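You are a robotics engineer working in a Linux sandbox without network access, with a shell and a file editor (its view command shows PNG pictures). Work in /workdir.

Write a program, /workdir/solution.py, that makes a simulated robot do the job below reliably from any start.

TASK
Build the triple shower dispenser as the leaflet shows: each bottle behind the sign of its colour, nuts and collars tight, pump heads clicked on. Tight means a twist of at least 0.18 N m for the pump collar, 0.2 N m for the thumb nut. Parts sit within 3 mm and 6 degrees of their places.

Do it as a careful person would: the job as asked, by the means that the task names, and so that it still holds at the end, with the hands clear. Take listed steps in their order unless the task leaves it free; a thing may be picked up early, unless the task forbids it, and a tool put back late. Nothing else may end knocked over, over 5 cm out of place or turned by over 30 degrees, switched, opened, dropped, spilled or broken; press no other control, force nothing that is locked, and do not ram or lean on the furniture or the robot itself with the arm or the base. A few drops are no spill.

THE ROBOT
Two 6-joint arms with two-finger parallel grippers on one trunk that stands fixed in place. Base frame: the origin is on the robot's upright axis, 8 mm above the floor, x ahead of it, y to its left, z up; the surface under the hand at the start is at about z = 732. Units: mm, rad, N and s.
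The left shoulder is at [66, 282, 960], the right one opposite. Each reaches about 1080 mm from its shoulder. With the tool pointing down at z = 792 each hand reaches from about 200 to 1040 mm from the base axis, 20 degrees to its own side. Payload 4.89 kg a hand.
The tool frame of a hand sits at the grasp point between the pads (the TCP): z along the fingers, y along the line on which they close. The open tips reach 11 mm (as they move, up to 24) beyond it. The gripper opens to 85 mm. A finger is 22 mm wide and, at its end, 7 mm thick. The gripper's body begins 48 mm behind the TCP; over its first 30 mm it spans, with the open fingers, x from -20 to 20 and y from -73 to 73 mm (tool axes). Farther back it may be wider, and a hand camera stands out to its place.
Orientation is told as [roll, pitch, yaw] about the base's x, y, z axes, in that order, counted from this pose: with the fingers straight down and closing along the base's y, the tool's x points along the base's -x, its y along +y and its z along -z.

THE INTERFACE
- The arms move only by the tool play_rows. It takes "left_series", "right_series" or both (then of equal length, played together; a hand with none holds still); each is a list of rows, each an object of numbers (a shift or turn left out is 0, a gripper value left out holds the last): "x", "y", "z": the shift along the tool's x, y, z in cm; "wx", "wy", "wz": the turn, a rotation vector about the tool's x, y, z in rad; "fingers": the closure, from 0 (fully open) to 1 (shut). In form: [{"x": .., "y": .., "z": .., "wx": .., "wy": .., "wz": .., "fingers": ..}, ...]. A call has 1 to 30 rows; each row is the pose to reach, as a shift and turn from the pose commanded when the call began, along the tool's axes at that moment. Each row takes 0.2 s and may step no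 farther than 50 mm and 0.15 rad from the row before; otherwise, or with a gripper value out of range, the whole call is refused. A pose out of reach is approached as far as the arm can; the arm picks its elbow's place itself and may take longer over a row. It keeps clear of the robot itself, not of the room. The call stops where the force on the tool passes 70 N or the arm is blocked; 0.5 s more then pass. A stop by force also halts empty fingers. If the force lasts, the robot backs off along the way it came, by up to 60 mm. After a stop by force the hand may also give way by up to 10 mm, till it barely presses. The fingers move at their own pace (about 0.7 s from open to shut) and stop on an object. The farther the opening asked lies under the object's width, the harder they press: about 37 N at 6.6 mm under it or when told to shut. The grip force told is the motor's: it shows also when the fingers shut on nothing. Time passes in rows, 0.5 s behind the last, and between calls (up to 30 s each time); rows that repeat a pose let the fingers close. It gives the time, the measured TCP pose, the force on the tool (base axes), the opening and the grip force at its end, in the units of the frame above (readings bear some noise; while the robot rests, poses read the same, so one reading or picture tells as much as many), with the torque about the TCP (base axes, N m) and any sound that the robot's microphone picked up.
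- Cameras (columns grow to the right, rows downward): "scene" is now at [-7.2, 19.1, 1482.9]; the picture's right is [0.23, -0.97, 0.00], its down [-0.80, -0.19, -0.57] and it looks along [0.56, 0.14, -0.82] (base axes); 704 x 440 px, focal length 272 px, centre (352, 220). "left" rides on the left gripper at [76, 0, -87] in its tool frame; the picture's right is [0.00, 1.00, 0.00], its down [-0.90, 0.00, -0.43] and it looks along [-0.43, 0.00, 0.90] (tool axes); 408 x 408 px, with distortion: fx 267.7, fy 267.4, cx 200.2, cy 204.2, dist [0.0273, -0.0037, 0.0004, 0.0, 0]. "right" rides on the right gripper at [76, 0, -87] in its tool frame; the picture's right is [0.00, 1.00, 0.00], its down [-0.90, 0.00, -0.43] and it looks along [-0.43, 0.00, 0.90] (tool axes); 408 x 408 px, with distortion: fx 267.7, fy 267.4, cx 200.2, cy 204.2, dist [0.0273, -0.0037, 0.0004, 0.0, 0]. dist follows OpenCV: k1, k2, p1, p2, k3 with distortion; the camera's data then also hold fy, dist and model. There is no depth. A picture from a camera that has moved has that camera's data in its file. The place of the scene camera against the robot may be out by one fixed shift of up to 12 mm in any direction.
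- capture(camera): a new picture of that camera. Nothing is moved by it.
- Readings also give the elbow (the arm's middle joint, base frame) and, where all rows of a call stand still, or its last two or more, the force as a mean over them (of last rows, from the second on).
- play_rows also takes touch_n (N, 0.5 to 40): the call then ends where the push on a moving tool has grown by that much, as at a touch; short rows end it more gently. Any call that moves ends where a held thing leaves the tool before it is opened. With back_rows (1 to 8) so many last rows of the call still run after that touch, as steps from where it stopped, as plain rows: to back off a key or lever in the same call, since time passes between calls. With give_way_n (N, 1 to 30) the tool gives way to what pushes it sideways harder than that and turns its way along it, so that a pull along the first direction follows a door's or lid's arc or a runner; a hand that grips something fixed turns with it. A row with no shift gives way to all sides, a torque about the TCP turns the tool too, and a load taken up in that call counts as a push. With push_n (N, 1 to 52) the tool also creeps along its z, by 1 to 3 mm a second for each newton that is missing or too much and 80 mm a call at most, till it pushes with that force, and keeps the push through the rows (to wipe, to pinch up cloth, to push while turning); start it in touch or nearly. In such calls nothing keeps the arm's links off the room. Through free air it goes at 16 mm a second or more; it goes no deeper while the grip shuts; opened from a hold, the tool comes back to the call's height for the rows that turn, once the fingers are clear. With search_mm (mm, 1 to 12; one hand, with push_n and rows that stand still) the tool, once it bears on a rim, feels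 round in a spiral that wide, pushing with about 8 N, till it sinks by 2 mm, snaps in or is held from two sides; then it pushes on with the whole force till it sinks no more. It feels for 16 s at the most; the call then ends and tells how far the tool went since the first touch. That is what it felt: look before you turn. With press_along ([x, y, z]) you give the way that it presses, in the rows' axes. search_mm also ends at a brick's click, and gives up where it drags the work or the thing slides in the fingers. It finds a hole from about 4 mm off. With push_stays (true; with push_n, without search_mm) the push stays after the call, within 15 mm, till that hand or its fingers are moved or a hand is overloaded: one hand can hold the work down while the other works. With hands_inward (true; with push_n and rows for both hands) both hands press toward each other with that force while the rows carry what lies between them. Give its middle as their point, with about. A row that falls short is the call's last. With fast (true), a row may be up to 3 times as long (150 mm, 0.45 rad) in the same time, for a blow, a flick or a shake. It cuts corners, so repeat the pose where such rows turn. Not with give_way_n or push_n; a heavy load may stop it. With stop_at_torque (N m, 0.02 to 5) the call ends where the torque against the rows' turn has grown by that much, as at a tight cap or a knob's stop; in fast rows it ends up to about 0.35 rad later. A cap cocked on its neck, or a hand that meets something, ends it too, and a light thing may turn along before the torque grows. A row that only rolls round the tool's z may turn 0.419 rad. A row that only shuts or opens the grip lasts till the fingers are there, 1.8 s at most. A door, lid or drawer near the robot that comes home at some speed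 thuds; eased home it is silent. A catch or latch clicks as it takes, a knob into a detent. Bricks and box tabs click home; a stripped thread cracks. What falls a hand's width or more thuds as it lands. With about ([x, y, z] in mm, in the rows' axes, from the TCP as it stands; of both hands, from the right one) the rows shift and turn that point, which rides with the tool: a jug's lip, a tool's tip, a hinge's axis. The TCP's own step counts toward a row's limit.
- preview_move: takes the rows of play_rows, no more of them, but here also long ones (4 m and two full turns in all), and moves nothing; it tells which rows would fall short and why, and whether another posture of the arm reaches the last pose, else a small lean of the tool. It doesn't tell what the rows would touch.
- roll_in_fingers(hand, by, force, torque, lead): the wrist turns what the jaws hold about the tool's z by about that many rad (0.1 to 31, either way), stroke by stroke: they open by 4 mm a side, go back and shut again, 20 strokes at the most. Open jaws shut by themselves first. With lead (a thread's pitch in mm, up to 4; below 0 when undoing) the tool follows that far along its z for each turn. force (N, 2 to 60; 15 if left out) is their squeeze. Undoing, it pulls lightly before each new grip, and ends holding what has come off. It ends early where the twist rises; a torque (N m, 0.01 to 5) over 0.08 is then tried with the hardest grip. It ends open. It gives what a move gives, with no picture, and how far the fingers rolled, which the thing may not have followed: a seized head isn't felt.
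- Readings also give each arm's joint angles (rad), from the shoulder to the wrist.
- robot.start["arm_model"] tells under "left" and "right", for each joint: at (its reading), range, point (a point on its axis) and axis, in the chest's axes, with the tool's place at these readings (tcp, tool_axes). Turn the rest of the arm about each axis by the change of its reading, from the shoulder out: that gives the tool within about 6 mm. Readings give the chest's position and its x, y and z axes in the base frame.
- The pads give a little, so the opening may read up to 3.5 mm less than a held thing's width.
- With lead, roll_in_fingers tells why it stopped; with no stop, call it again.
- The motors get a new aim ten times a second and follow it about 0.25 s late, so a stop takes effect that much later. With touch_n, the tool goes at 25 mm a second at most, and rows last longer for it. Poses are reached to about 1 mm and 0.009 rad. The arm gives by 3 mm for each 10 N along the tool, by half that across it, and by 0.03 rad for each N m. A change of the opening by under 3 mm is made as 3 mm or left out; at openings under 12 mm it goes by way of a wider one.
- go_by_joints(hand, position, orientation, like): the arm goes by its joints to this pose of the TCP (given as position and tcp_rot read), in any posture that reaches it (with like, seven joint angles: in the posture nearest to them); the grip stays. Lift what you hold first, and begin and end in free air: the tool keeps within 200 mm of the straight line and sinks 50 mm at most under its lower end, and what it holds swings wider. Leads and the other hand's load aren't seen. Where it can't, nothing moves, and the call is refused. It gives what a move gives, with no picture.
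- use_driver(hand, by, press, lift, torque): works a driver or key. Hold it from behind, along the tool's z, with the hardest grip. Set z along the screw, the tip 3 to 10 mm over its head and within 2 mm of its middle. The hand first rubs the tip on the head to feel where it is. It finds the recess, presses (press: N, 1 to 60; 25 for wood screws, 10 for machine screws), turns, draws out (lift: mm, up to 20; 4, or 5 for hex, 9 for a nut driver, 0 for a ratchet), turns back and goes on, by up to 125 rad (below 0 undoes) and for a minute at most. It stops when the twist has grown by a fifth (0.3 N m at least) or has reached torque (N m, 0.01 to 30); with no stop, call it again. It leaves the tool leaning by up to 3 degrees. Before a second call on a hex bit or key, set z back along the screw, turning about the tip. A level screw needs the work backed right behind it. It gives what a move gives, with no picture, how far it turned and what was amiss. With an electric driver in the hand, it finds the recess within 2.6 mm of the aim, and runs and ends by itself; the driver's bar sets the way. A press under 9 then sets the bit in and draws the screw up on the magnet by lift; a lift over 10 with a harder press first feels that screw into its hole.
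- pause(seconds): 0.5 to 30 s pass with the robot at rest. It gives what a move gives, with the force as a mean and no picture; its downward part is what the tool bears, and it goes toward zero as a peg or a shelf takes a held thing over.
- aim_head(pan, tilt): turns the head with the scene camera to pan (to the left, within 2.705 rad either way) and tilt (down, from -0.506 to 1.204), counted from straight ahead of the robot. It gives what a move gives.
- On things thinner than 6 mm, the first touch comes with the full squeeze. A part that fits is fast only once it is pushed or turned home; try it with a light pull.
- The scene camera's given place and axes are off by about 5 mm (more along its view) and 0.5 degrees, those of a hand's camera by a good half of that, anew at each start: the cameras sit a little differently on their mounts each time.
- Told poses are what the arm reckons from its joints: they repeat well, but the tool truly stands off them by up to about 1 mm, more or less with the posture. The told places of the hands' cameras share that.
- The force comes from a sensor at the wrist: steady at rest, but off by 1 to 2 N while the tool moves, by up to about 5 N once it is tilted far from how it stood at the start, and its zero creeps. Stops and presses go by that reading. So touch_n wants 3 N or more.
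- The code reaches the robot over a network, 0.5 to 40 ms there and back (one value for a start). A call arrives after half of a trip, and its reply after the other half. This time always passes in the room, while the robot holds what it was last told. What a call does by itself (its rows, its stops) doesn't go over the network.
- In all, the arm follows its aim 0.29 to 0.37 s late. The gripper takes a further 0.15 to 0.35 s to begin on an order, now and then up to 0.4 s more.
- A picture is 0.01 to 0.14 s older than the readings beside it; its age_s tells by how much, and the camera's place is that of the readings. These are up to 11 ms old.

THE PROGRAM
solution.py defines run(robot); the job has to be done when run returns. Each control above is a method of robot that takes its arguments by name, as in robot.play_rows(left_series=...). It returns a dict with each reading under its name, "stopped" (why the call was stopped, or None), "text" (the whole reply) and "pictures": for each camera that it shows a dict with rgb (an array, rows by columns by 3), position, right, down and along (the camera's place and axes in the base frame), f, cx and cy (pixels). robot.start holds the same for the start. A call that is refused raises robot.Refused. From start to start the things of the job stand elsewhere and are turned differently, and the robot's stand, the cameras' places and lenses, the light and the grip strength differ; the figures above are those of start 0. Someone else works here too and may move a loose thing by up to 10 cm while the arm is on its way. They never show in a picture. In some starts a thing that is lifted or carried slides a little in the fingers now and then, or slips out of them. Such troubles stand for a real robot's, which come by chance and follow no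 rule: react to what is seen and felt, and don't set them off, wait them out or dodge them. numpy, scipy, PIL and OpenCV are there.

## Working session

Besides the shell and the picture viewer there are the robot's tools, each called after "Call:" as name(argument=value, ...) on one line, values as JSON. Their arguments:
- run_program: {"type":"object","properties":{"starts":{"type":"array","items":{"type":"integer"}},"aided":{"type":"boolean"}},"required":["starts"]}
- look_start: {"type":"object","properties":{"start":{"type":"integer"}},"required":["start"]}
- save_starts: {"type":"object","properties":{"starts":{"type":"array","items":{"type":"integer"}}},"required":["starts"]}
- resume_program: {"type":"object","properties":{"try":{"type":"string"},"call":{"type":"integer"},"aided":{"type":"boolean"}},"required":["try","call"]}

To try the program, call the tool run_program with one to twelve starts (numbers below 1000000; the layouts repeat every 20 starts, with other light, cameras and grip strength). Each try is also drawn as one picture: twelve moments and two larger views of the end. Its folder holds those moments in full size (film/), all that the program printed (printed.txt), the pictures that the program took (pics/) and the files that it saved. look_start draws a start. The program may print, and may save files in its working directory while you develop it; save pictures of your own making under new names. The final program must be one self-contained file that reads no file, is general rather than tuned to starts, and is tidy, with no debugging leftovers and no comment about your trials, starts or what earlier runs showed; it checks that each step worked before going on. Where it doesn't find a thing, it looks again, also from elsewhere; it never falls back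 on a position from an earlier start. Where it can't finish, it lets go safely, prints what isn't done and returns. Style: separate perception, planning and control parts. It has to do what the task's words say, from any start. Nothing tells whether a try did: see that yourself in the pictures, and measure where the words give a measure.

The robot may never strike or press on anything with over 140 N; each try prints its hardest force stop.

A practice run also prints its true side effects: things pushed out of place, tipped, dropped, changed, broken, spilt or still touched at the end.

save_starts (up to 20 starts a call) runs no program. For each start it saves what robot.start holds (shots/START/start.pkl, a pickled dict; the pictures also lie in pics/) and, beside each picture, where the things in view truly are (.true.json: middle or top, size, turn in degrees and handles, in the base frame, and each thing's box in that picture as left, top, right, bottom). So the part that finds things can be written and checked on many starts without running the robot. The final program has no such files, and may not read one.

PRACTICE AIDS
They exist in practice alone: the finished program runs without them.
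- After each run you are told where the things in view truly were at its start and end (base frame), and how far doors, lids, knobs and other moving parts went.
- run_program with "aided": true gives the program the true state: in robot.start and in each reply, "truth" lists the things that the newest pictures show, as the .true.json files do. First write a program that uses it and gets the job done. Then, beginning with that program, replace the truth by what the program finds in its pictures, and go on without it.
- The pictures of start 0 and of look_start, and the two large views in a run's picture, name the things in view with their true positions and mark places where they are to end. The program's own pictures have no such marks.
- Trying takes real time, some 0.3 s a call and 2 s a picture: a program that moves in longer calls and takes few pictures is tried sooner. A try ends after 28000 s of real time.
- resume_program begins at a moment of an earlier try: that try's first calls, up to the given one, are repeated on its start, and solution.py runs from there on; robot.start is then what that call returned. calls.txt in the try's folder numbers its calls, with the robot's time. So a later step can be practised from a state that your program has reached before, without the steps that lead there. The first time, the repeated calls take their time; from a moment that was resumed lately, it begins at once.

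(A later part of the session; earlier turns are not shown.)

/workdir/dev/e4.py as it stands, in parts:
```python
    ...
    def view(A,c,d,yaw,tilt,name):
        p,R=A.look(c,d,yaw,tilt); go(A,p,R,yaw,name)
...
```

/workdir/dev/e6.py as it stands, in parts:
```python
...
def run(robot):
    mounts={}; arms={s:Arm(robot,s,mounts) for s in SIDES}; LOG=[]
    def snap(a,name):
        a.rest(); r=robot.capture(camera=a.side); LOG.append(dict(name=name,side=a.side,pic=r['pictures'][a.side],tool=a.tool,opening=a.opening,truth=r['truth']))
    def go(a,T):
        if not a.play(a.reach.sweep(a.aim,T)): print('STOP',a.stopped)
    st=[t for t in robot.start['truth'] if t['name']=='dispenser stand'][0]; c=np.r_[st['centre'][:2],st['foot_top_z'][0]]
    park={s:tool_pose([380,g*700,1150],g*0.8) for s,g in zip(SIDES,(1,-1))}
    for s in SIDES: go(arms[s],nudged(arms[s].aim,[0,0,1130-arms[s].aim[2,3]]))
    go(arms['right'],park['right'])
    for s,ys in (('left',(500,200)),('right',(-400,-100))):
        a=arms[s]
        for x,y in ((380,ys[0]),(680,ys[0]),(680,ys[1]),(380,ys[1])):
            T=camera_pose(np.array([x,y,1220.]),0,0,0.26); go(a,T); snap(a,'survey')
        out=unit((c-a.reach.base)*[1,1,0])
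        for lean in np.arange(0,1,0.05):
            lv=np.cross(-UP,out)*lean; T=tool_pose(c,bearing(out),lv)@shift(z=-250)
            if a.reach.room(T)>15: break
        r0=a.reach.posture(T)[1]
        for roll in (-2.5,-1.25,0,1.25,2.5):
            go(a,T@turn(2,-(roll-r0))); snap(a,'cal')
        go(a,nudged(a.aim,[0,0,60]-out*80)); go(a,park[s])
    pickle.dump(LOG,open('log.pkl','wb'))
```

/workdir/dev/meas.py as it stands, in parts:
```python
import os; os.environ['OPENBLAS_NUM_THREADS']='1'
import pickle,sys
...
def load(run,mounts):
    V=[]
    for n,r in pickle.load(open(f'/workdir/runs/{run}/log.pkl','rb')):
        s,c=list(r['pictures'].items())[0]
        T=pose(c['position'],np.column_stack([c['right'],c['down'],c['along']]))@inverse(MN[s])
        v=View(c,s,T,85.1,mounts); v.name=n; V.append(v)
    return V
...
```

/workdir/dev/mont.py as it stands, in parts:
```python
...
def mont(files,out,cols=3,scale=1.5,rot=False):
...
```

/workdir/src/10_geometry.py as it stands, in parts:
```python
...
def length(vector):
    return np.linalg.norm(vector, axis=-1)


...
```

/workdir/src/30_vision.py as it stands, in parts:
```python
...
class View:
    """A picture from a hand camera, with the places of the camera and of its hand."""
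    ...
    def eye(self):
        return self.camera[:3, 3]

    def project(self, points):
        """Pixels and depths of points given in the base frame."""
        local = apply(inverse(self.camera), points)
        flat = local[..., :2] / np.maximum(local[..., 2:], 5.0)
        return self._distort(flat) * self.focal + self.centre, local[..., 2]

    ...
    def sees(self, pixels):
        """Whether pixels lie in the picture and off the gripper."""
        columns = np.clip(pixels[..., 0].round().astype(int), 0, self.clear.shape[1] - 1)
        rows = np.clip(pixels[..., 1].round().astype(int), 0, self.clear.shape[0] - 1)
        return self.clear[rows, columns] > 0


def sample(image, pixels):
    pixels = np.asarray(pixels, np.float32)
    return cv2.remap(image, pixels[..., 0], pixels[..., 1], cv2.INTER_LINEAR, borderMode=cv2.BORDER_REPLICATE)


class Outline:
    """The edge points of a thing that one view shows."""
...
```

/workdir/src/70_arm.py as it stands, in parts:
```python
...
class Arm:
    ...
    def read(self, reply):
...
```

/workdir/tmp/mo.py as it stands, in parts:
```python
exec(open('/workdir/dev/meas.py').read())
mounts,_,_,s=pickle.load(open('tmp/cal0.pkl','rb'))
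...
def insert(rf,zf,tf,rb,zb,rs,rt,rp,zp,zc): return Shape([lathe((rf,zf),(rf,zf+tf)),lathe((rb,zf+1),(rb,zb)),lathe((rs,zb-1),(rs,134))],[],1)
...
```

View /workdir/tmp/m.png

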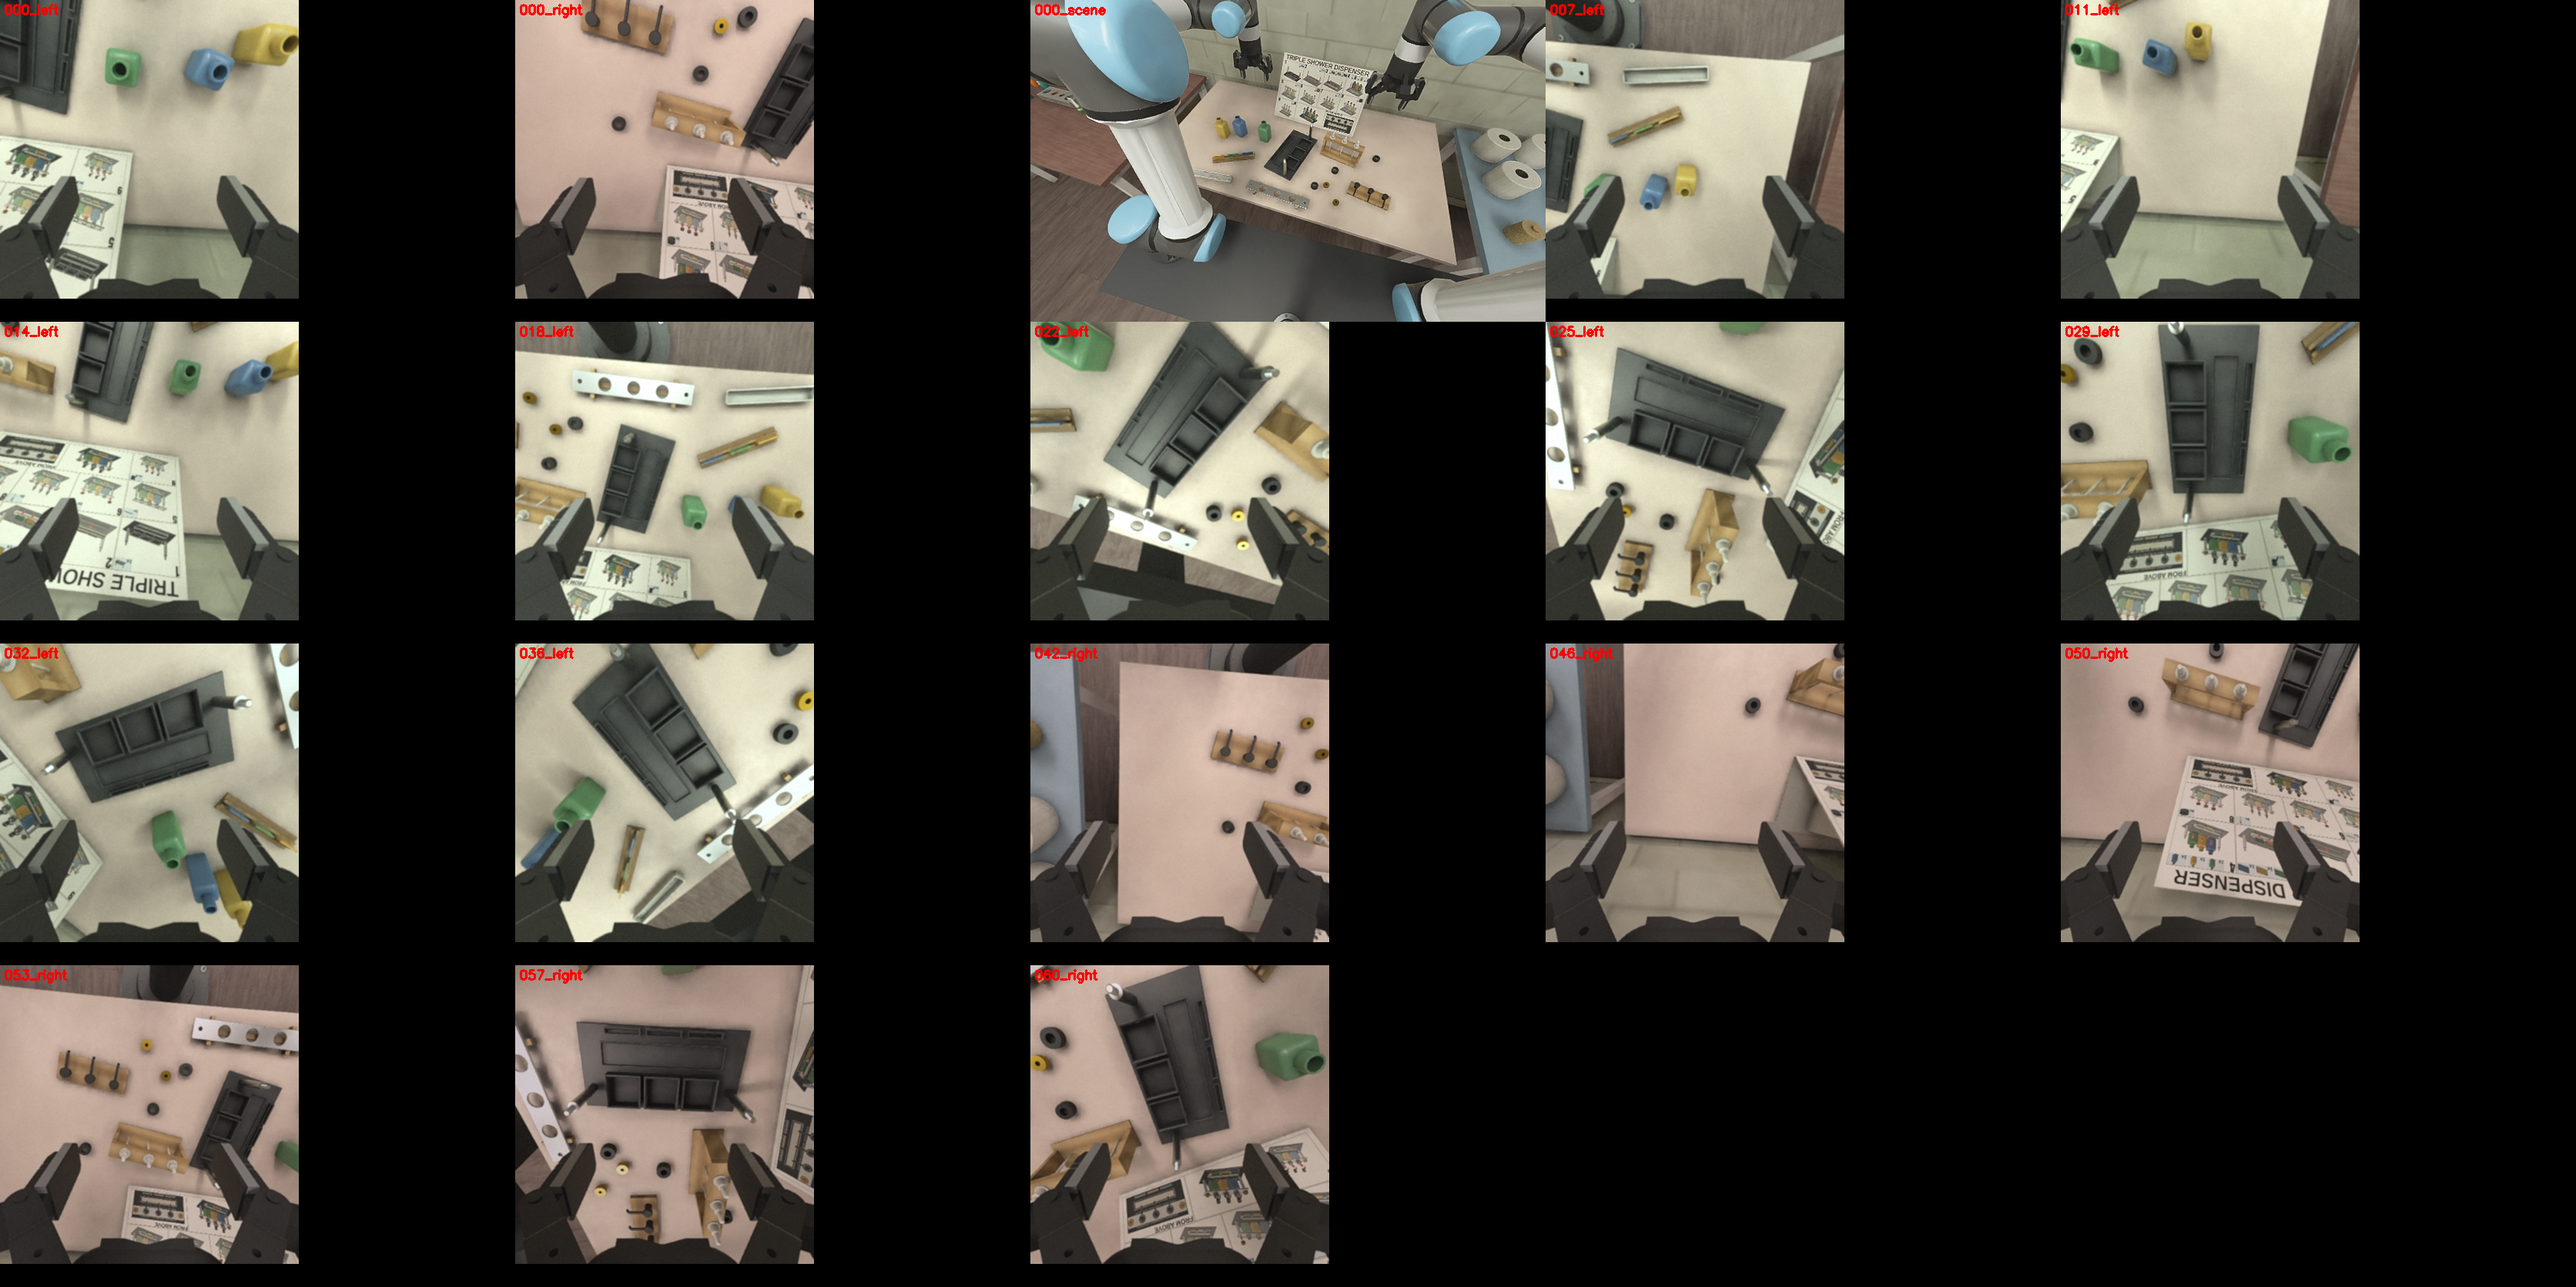

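```bash
cd /workdir && cat > dev/lib.py <<'EOF'
import os; os.environ['OPENBLAS_NUM_THREADS']='1'
import pickle,sys,glob,time,json
sys.path.insert(0,'/workdir/dev'); from mont import mont
for f in sorted(glob.glob('/workdir/src/*.py')): exec(compile(open(f).read(),f,'exec'))
np.set_printoptions(suppress=True,precision=2,linewidth=160)
def dataset(n,mounts):
    L=pickle.load(open(glob.glob(f'/workdir/runs/00[89]_start{n}/log.pkl')[0],'rb')); V=[]; T=[]
    for e in L:
        v=View(e['pic'],e['side'],e['tool'],e['opening'],mounts); v.name=e['name']; V.append(v)
        for t in e['truth']:
            if not any(u['name']==t['name'] and length(np.subtract(u['centre'],t['centre']))<8 for u in T): T.append(t)
    return V,T
def draw(view,things,k=2,others=(),crop=None,gam=0.7,masked=True):
    im=cv2.resize((255*(view.rgb/255)**gam).astype(np.uint8)[...,::-1],None,fx=k,fy=k,interpolation=cv2.INTER_CUBIC)
    for c in cv2.findContours(view.clear,cv2.RETR_LIST,cv2.CHAIN_APPROX_NONE)[0]: cv2.polylines(im,[c*k+k//2],True,(255,128,0))
    px=[]
    for t in things:
        o=Outline(t,view,others,masked); px.append(o.pixels)
        for p,r in zip(o.pixels,o.rim):
            q=np.round((p+.5)*k-.5).astype(int); cv2.circle(im,tuple(q.tolist()),0,(0,0,255) if r else (0,255,0),-1)
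    if crop:
        c=((px[0].min(0)+px[0].max(0))/2 if len(px[0]) else np.array([204,204])); c=np.clip(c,crop,408-crop).astype(int)
        im=im[(c[1]-crop)*k:(c[1]+crop)*k,(c[0]-crop)*k:(c[0]+crop)*k]
    return im[::-1,::-1].copy()
EOF
cat > tmp/a.py <<'EOF'
exec(open('/workdir/dev/lib.py').read())
import collections
for n in range(20):
    V,T=dataset(n,{})
    c=collections.Counter(t['name'] for t in T)
    print(n,len(T),c['thumb nut'],[(t['name'],t['tilt'],np.round(t['centre']).tolist()) for t in T if abs(t.get('tilt',0))>2],[k for k in c if k not in ('dispenser stand','drip tray','square bottle','shampoo sign','conditioner sign','body wash sign','pump insert','locking bar','pump collar','pump head','thumb nut')])
print([t for t in T if t['name']=='thumb nut'])
EOF
python3 tmp/a.py
```

```text
0 16 0 [] []
1 16 0 [] []
2 17 0 [] []
3 16 0 [] []
4 16 0 [] []
5 16 0 [('pump head', 180, [459.0, -159.0, 751.0]), ('pump head', 25, [390.0, -282.0, 754.0])] []
6 16 0 [] []
7 16 0 [] []
8 17 0 [] []
9 22 2 [] ['bar rest', 'pump rest']
10 16 0 [] []
11 19 1 [] []
12 16 0 [] []
13 16 0 [] []
14 16 0 [] []
15 21 2 [] ['bar rest', 'leaflet']
16 16 0 [] []
17 19 1 [] ['bar rest']
18 16 0 [] []
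19 16 0 [] []
[]
```

```bash
cd /workdir && cat > tmp/a.py <<'EOF'
exec(open('/workdir/dev/lib.py').read())
ims=[]
for n in range(20):
    V,T=dataset(n,{})
    st=[t for t in T if t['name']=='dispenser stand'][0]; z=st['foot_top_z'][0]
    xs,ys=np.arange(1120,180,-2.),np.arange(800,-700,-2.)
    P=np.stack(np.broadcast_arrays(xs[:,None],ys[None],z+8),-1)
    acc=0;ws=0
    for v in V:
        if v.name!='survey': continue
        g=np.median(v.rgb[392:404,160:240].reshape(-1,3),0); rgb=v.rgb/(g/g.mean())
        px,d=v.project(P); w=(v.sees(px)&(d>50))*np.exp(-length(P[...,:2]-v.eye[:2])/25)
        acc=acc+sample(rgb.astype(np.float32),px)*w[...,None]; ws=ws+w
    im=(acc/(ws[...,None]+1e-30)).clip(0,255).astype(np.uint8)[...,::-1].copy(); cv2.putText(im,str(n),(5,30),0,1,(0,0,255),2); ims.append(im)
mont(ims[:12],'tmp/m.png',3,0.95); mont(ims[12:],'tmp/m1.png',3,0.95)
EOF
python3 tmp/a.py
```

```text
(no output)
```

View /workdir/tmp/m.png

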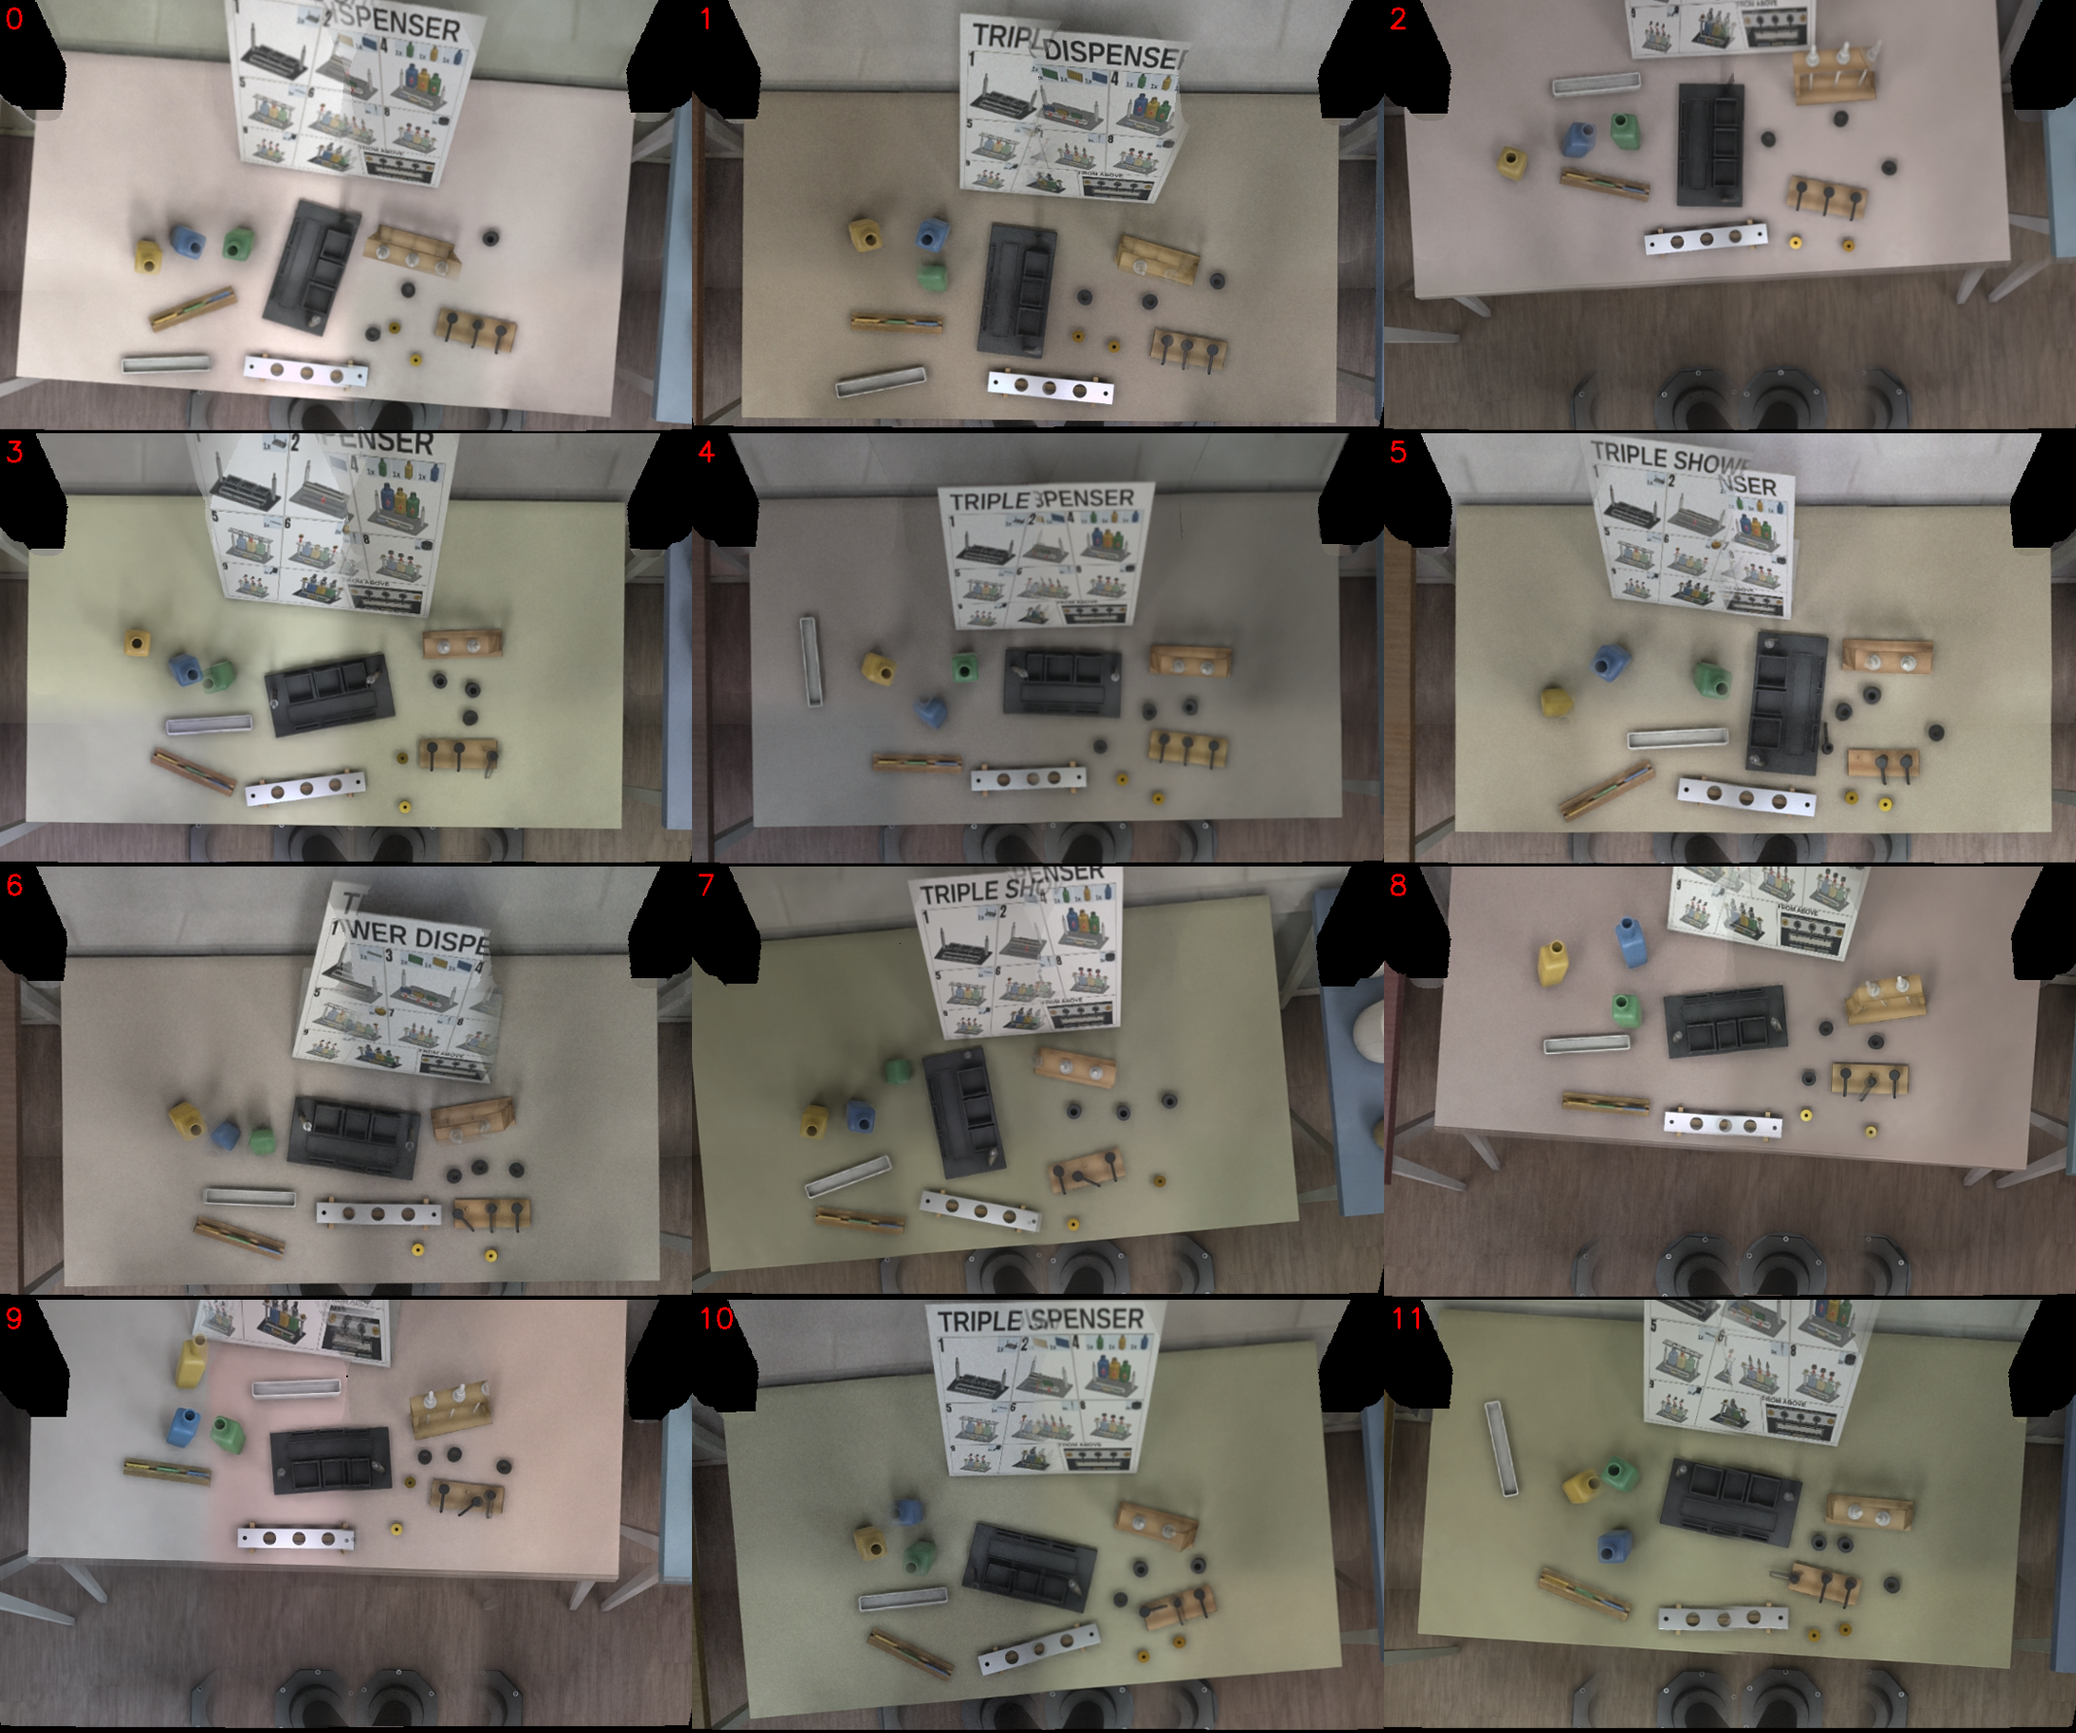

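View /workdir/tmp/m1.png

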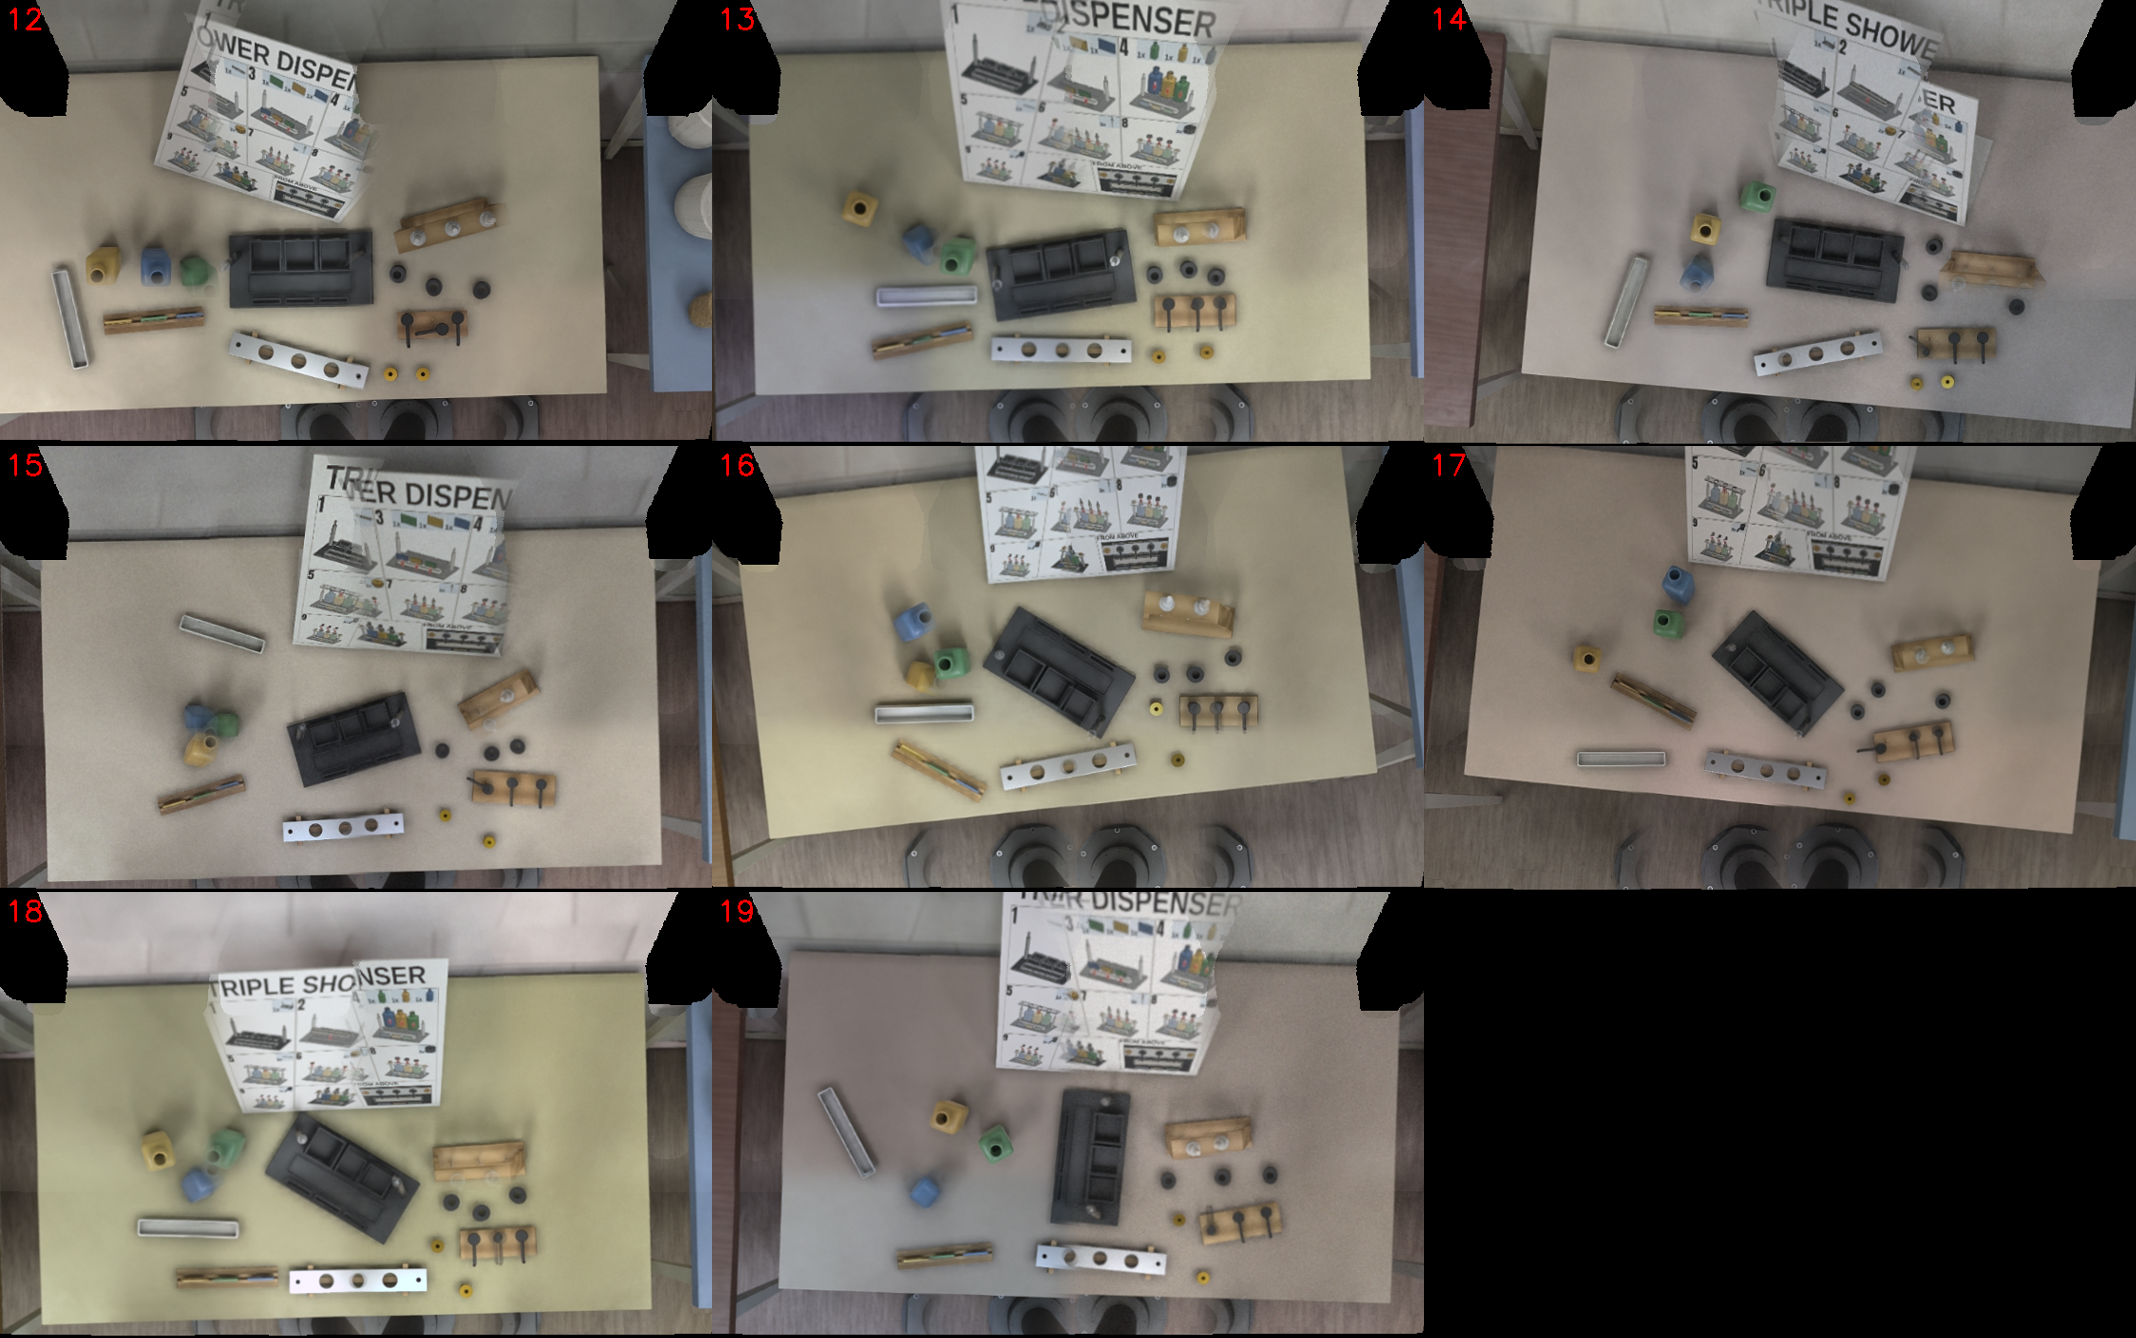

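```bash
cd /workdir && cat > tmp/a.py <<'EOF'
exec(open('/workdir/dev/lib.py').read())
for n in (3,5,8,11,18,19):
    L=pickle.load(open(glob.glob(f'/workdir/runs/00[89]_start{n}/log.pkl')[0],'rb'))
    print(n)
    for i,e in enumerate(L):
        h=[(t['centre'],t['yaw'],t.get('tilt')) for t in e['truth'] if t['name']=='pump head']
        if h and i%3==0: print('  ',i,h)
for n in (9,15):
  V,T=dataset(n,{})
  for t in T:
    if t['name'] in ('thumb nut','bar rest','pump rest','leaflet','dispenser stand','pump head'): print(t)
EOF
python3 tmp/a.py; tail -3 runs/009_start19/calls.txt | cut -c1-200
```

```text
3
   0 [([420.0, -131.0, 762.0], -91.0, 0), ([419.0, -188.0, 762.0], -91.0, 0)]
   3 [([420.0, -131.0, 762.0], -91.0, 0), ([419.0, -188.0, 762.0], -91.0, 0)]
   6 [([420.0, -131.0, 762.0], -91.0, 0), ([419.0, -188.0, 762.0], -91.0, 0)]
   9 [([420.0, -131.0, 762.0], -91.0, 0), ([419.0, -188.0, 762.0], -91.0, 0)]
   12 [([420.0, -131.0, 762.0], -91.0, 0), ([419.0, -188.0, 762.0], -91.0, 0)]
   15 [([420.0, -131.0, 762.0], -91.0, 0), ([419.0, -188.0, 762.0], -91.0, 0)]
5
   0 [([459.0, -159.0, 751.0], -85.0, 180), ([390.0, -282.0, 754.0], -90.0, 25)]
   3 [([459.0, -159.0, 751.0], -85.0, 180), ([390.0, -282.0, 754.0], -90.0, 25)]
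   6 [([459.0, -159.0, 751.0], -85.0, 180), ([390.0, -282.0, 754.0], -90.0, 25)]
   9 [([459.0, -159.0, 751.0], -85.0, 180), ([390.0, -282.0, 754.0], -90.0, 25)]
   12 [([459.0, -159.0, 751.0], -85.0, 180), ([390.0, -282.0, 754.0], -90.0, 25)]
   15 [([459.0, -159.0, 751.0], -85.0, 180), ([390.0, -282.0, 754.0], -90.0, 25)]
8
   0 [([652.0, -192.0, 757.0], -92.0, 0), ([637.0, -242.0, 757.0], -124.0, 0)]
   3 [([652.0, -192.0, 757.0], -92.0, 0), ([637.0, -242.0, 757.0], -124.0, 0)]
   6 [([652.0, -192.0, 757.0], -92.0, 0), ([637.0, -242.0, 757.0], -124.0, 0)]
   9 [([652.0, -192.0, 757.0], -92.0, 0), ([637.0, -242.0, 757.0], -124.0, 0)]
   12 [([652.0, -192.0, 757.0], -92.0, 0), ([637.0, -242.0, 757.0], -124.0, 0)]
   15 [([652.0, -192.0, 757.0], -92.0, 0), ([637.0, -242.0, 757.0], -124.0, 0)]
11
   0 [([518.0, -67.0, 766.0], 166.0, 0), ([492.0, -150.0, 766.0], -104.0, 0)]
   3 [([518.0, -67.0, 766.0], 166.0, 0), ([492.0, -150.0, 766.0], -104.0, 0)]
   6 [([518.0, -67.0, 766.0], 166.0, 0), ([492.0, -150.0, 766.0], -104.0, 0)]
   9 [([518.0, -67.0, 766.0], 166.0, 0), ([492.0, -150.0, 766.0], -104.0, 0)]
   12 [([518.0, -67.0, 766.0], 166.0, 0), ([492.0, -150.0, 766.0], -104.0, 0)]
   15 [([518.0, -67.0, 766.0], 166.0, 0), ([492.0, -150.0, 766.0], -104.0, 0), ([479.0, -201.0, 766.0], -104.0, 0)]
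18
   0 [([369.0, -194.0, 753.0], -87.0, 0), ([372.0, -248.0, 753.0], -87.0, 0)]
   3 [([369.0, -194.0, 753.0], -87.0, 0), ([372.0, -248.0, 753.0], -87.0, 0)]
   6 [([369.0, -194.0, 753.0], -87.0, 0), ([372.0, -248.0, 753.0], -87.0, 0)]
   9 [([369.0, -194.0, 753.0], -87.0, 0), ([372.0, -248.0, 753.0], -87.0, 0)]
   12 [([369.0, -194.0, 753.0], -87.0, 0), ([372.0, -248.0, 753.0], -87.0, 0)]
   15 [([369.0, -194.0, 753.0], -87.0, 0), ([372.0, -248.0, 753.0], -87.0, 0)]
19
   0 [([425.0, -248.0, 760.0], 95.0, 0), ([410.0, -314.0, 760.0], -80.0, 0)]
   3 [([425.0, -248.0, 760.0], 95.0, 0), ([410.0, -314.0, 760.0], -80.0, 0)]
   6 [([425.0, -248.0, 760.0], 95.0, 0), ([410.0, -314.0, 760.0], -80.0, 0)]
   9 [([425.0, -248.0, 760.0], 95.0, 0), ([410.0, -314.0, 760.0], -80.0, 0)]
   12 [([425.0, -248.0, 760.0], 95.0, 0), ([410.0, -314.0, 760.0], -80.0, 0)]
   15 [([425.0, -248.0, 760.0], 95.0, 0), ([410.0, -314.0, 760.0], -80.0, 0)]
{'name': 'dispenser stand', 'centre': [774.0, 84.0, 806.0], 'size': [263.0, 135.0, 116.0], 'yaw': 94.0, 'tilt': 0, 'foot_top_z': [748.0, 864.0]}
{'name': 'pump head', 'centre': [692.0, -160.0, 769.0], 'size': [23.0, 62.0, 22.0], 'yaw': -97.0, 'tilt': 0, 'foot_top_z': [758.0, 780.0]}
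{'name': 'pump head', 'centre': [674.0, -218.0, 769.0], 'size': [23.0, 62.0, 22.0], 'yaw': -142.0, 'tilt': 0, 'foot_top_z': [758.0, 780.0]}
{'name': 'pump head', 'centre': [680.0, -266.0, 769.0], 'size': [23.0, 62.0, 22.0], 'yaw': -97.0, 'tilt': 0, 'foot_top_z': [758.0, 780.0]}
{'name': 'thumb nut', 'centre': [626.0, -62.0, 755.0], 'size': [24.0, 24.0, 15.0], 'yaw': 101.0, 'tilt': 0, 'foot_top_z': [748.0, 763.0]}
{'name': 'thumb nut', 'centre': [727.0, -91.0, 755.0], 'size': [24.0, 24.0, 15.0], 'yaw': 110.0, 'tilt': 0, 'foot_top_z': [748.0, 763.0]}
{'name': 'bar rest', 'centre': [605.0, 159.0, 755.0], 'size': [210.0, 66.0, 15.0], 'yaw': -91.0, 'tilt': 0, 'foot_top_z': [748.0, 763.0]}
{'name': 'pump rest', 'centre': [870.0, -178.0, 799.0], 'size': [169.0, 60.0, 102.0], 'yaw': -77.0, 'tilt': 0, 'foot_top_z': [748.0, 850.0]}
{'name': 'dispenser stand', 'centre': [502.0, 57.0, 790.0], 'size': [259.0, 133.0, 115.0], 'yaw': -74.0, 'tilt': 0, 'foot_top_z': [733.0, 848.0]}
{'name': 'pump head', 'centre': [406.0, -204.0, 753.0], 'size': [22.0, 61.0, 22.0], 'yaw': 151.0, 'tilt': 0, 'foot_top_z': [742.0, 764.0]}
{'name': 'pump head', 'centre': [390.0, -280.0, 754.0], 'size': [22.0, 61.0, 22.0], 'yaw': -93.0, 'tilt': 0, 'foot_top_z': [743.0, 764.0]}
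{'name': 'thumb nut', 'centre': [342.0, -135.0, 740.0], 'size': [23.0, 23.0, 15.0], 'yaw': -11.0, 'tilt': 0, 'foot_top_z': [733.0, 748.0]}
{'name': 'bar rest', 'centre': [319.0, 79.0, 740.0], 'size': [198.0, 63.0, 14.0], 'yaw': -86.0, 'tilt': 0, 'foot_top_z': [733.0, 747.0]}
{'name': 'leaflet', 'centre': [791.0, -39.0, 872.0], 'size': [440.0, 202.0, 278.0], 'yaw': -94.0, 'tilt': 0, 'foot_top_z': [733.0, 1011.0]}
{'name': 'thumb nut', 'centre': [287.0, -227.0, 740.0], 'size': [23.0, 23.0, 15.0], 'yaw': 89.0, 'tilt': 0, 'foot_top_z': [733.0, 748.0]}
59 76.1 s capture
60 77.3 s play_rows
61 83.7 s play_rows
```

```bash
cd /workdir && cat > tmp/a.py <<'EOF'
exec(open('/workdir/dev/lib.py').read())
ims=[]
for n in (5,11,18,19):
    V,T=dataset(n,{})
    c=np.mean([t['centre'] for t in T if t['name']=='pump head'],0)
    W=[v for v in V if v.sees(v.project(c)[0]) and 40<v.project(c)[0].min() and v.project(c)[0].max()<368]
    W.sort(key=lambda v:v.project(c)[1])
    for v in (W*4)[:4]:
        p=np.clip(v.project(c)[0],60,348).astype(int)
        ims.append(cv2.resize((255*(v.rgb/255)**.7).astype(np.uint8)[p[1]-60:p[1]+60,p[0]-60:p[0]+60,::-1],None,fx=3.3,fy=3.3,interpolation=cv2.INTER_CUBIC)[::-1,::-1])
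mont(ims,'tmp/m.png',4,1)
EOF
python3 tmp/a.py
```

```text
(no output)
```

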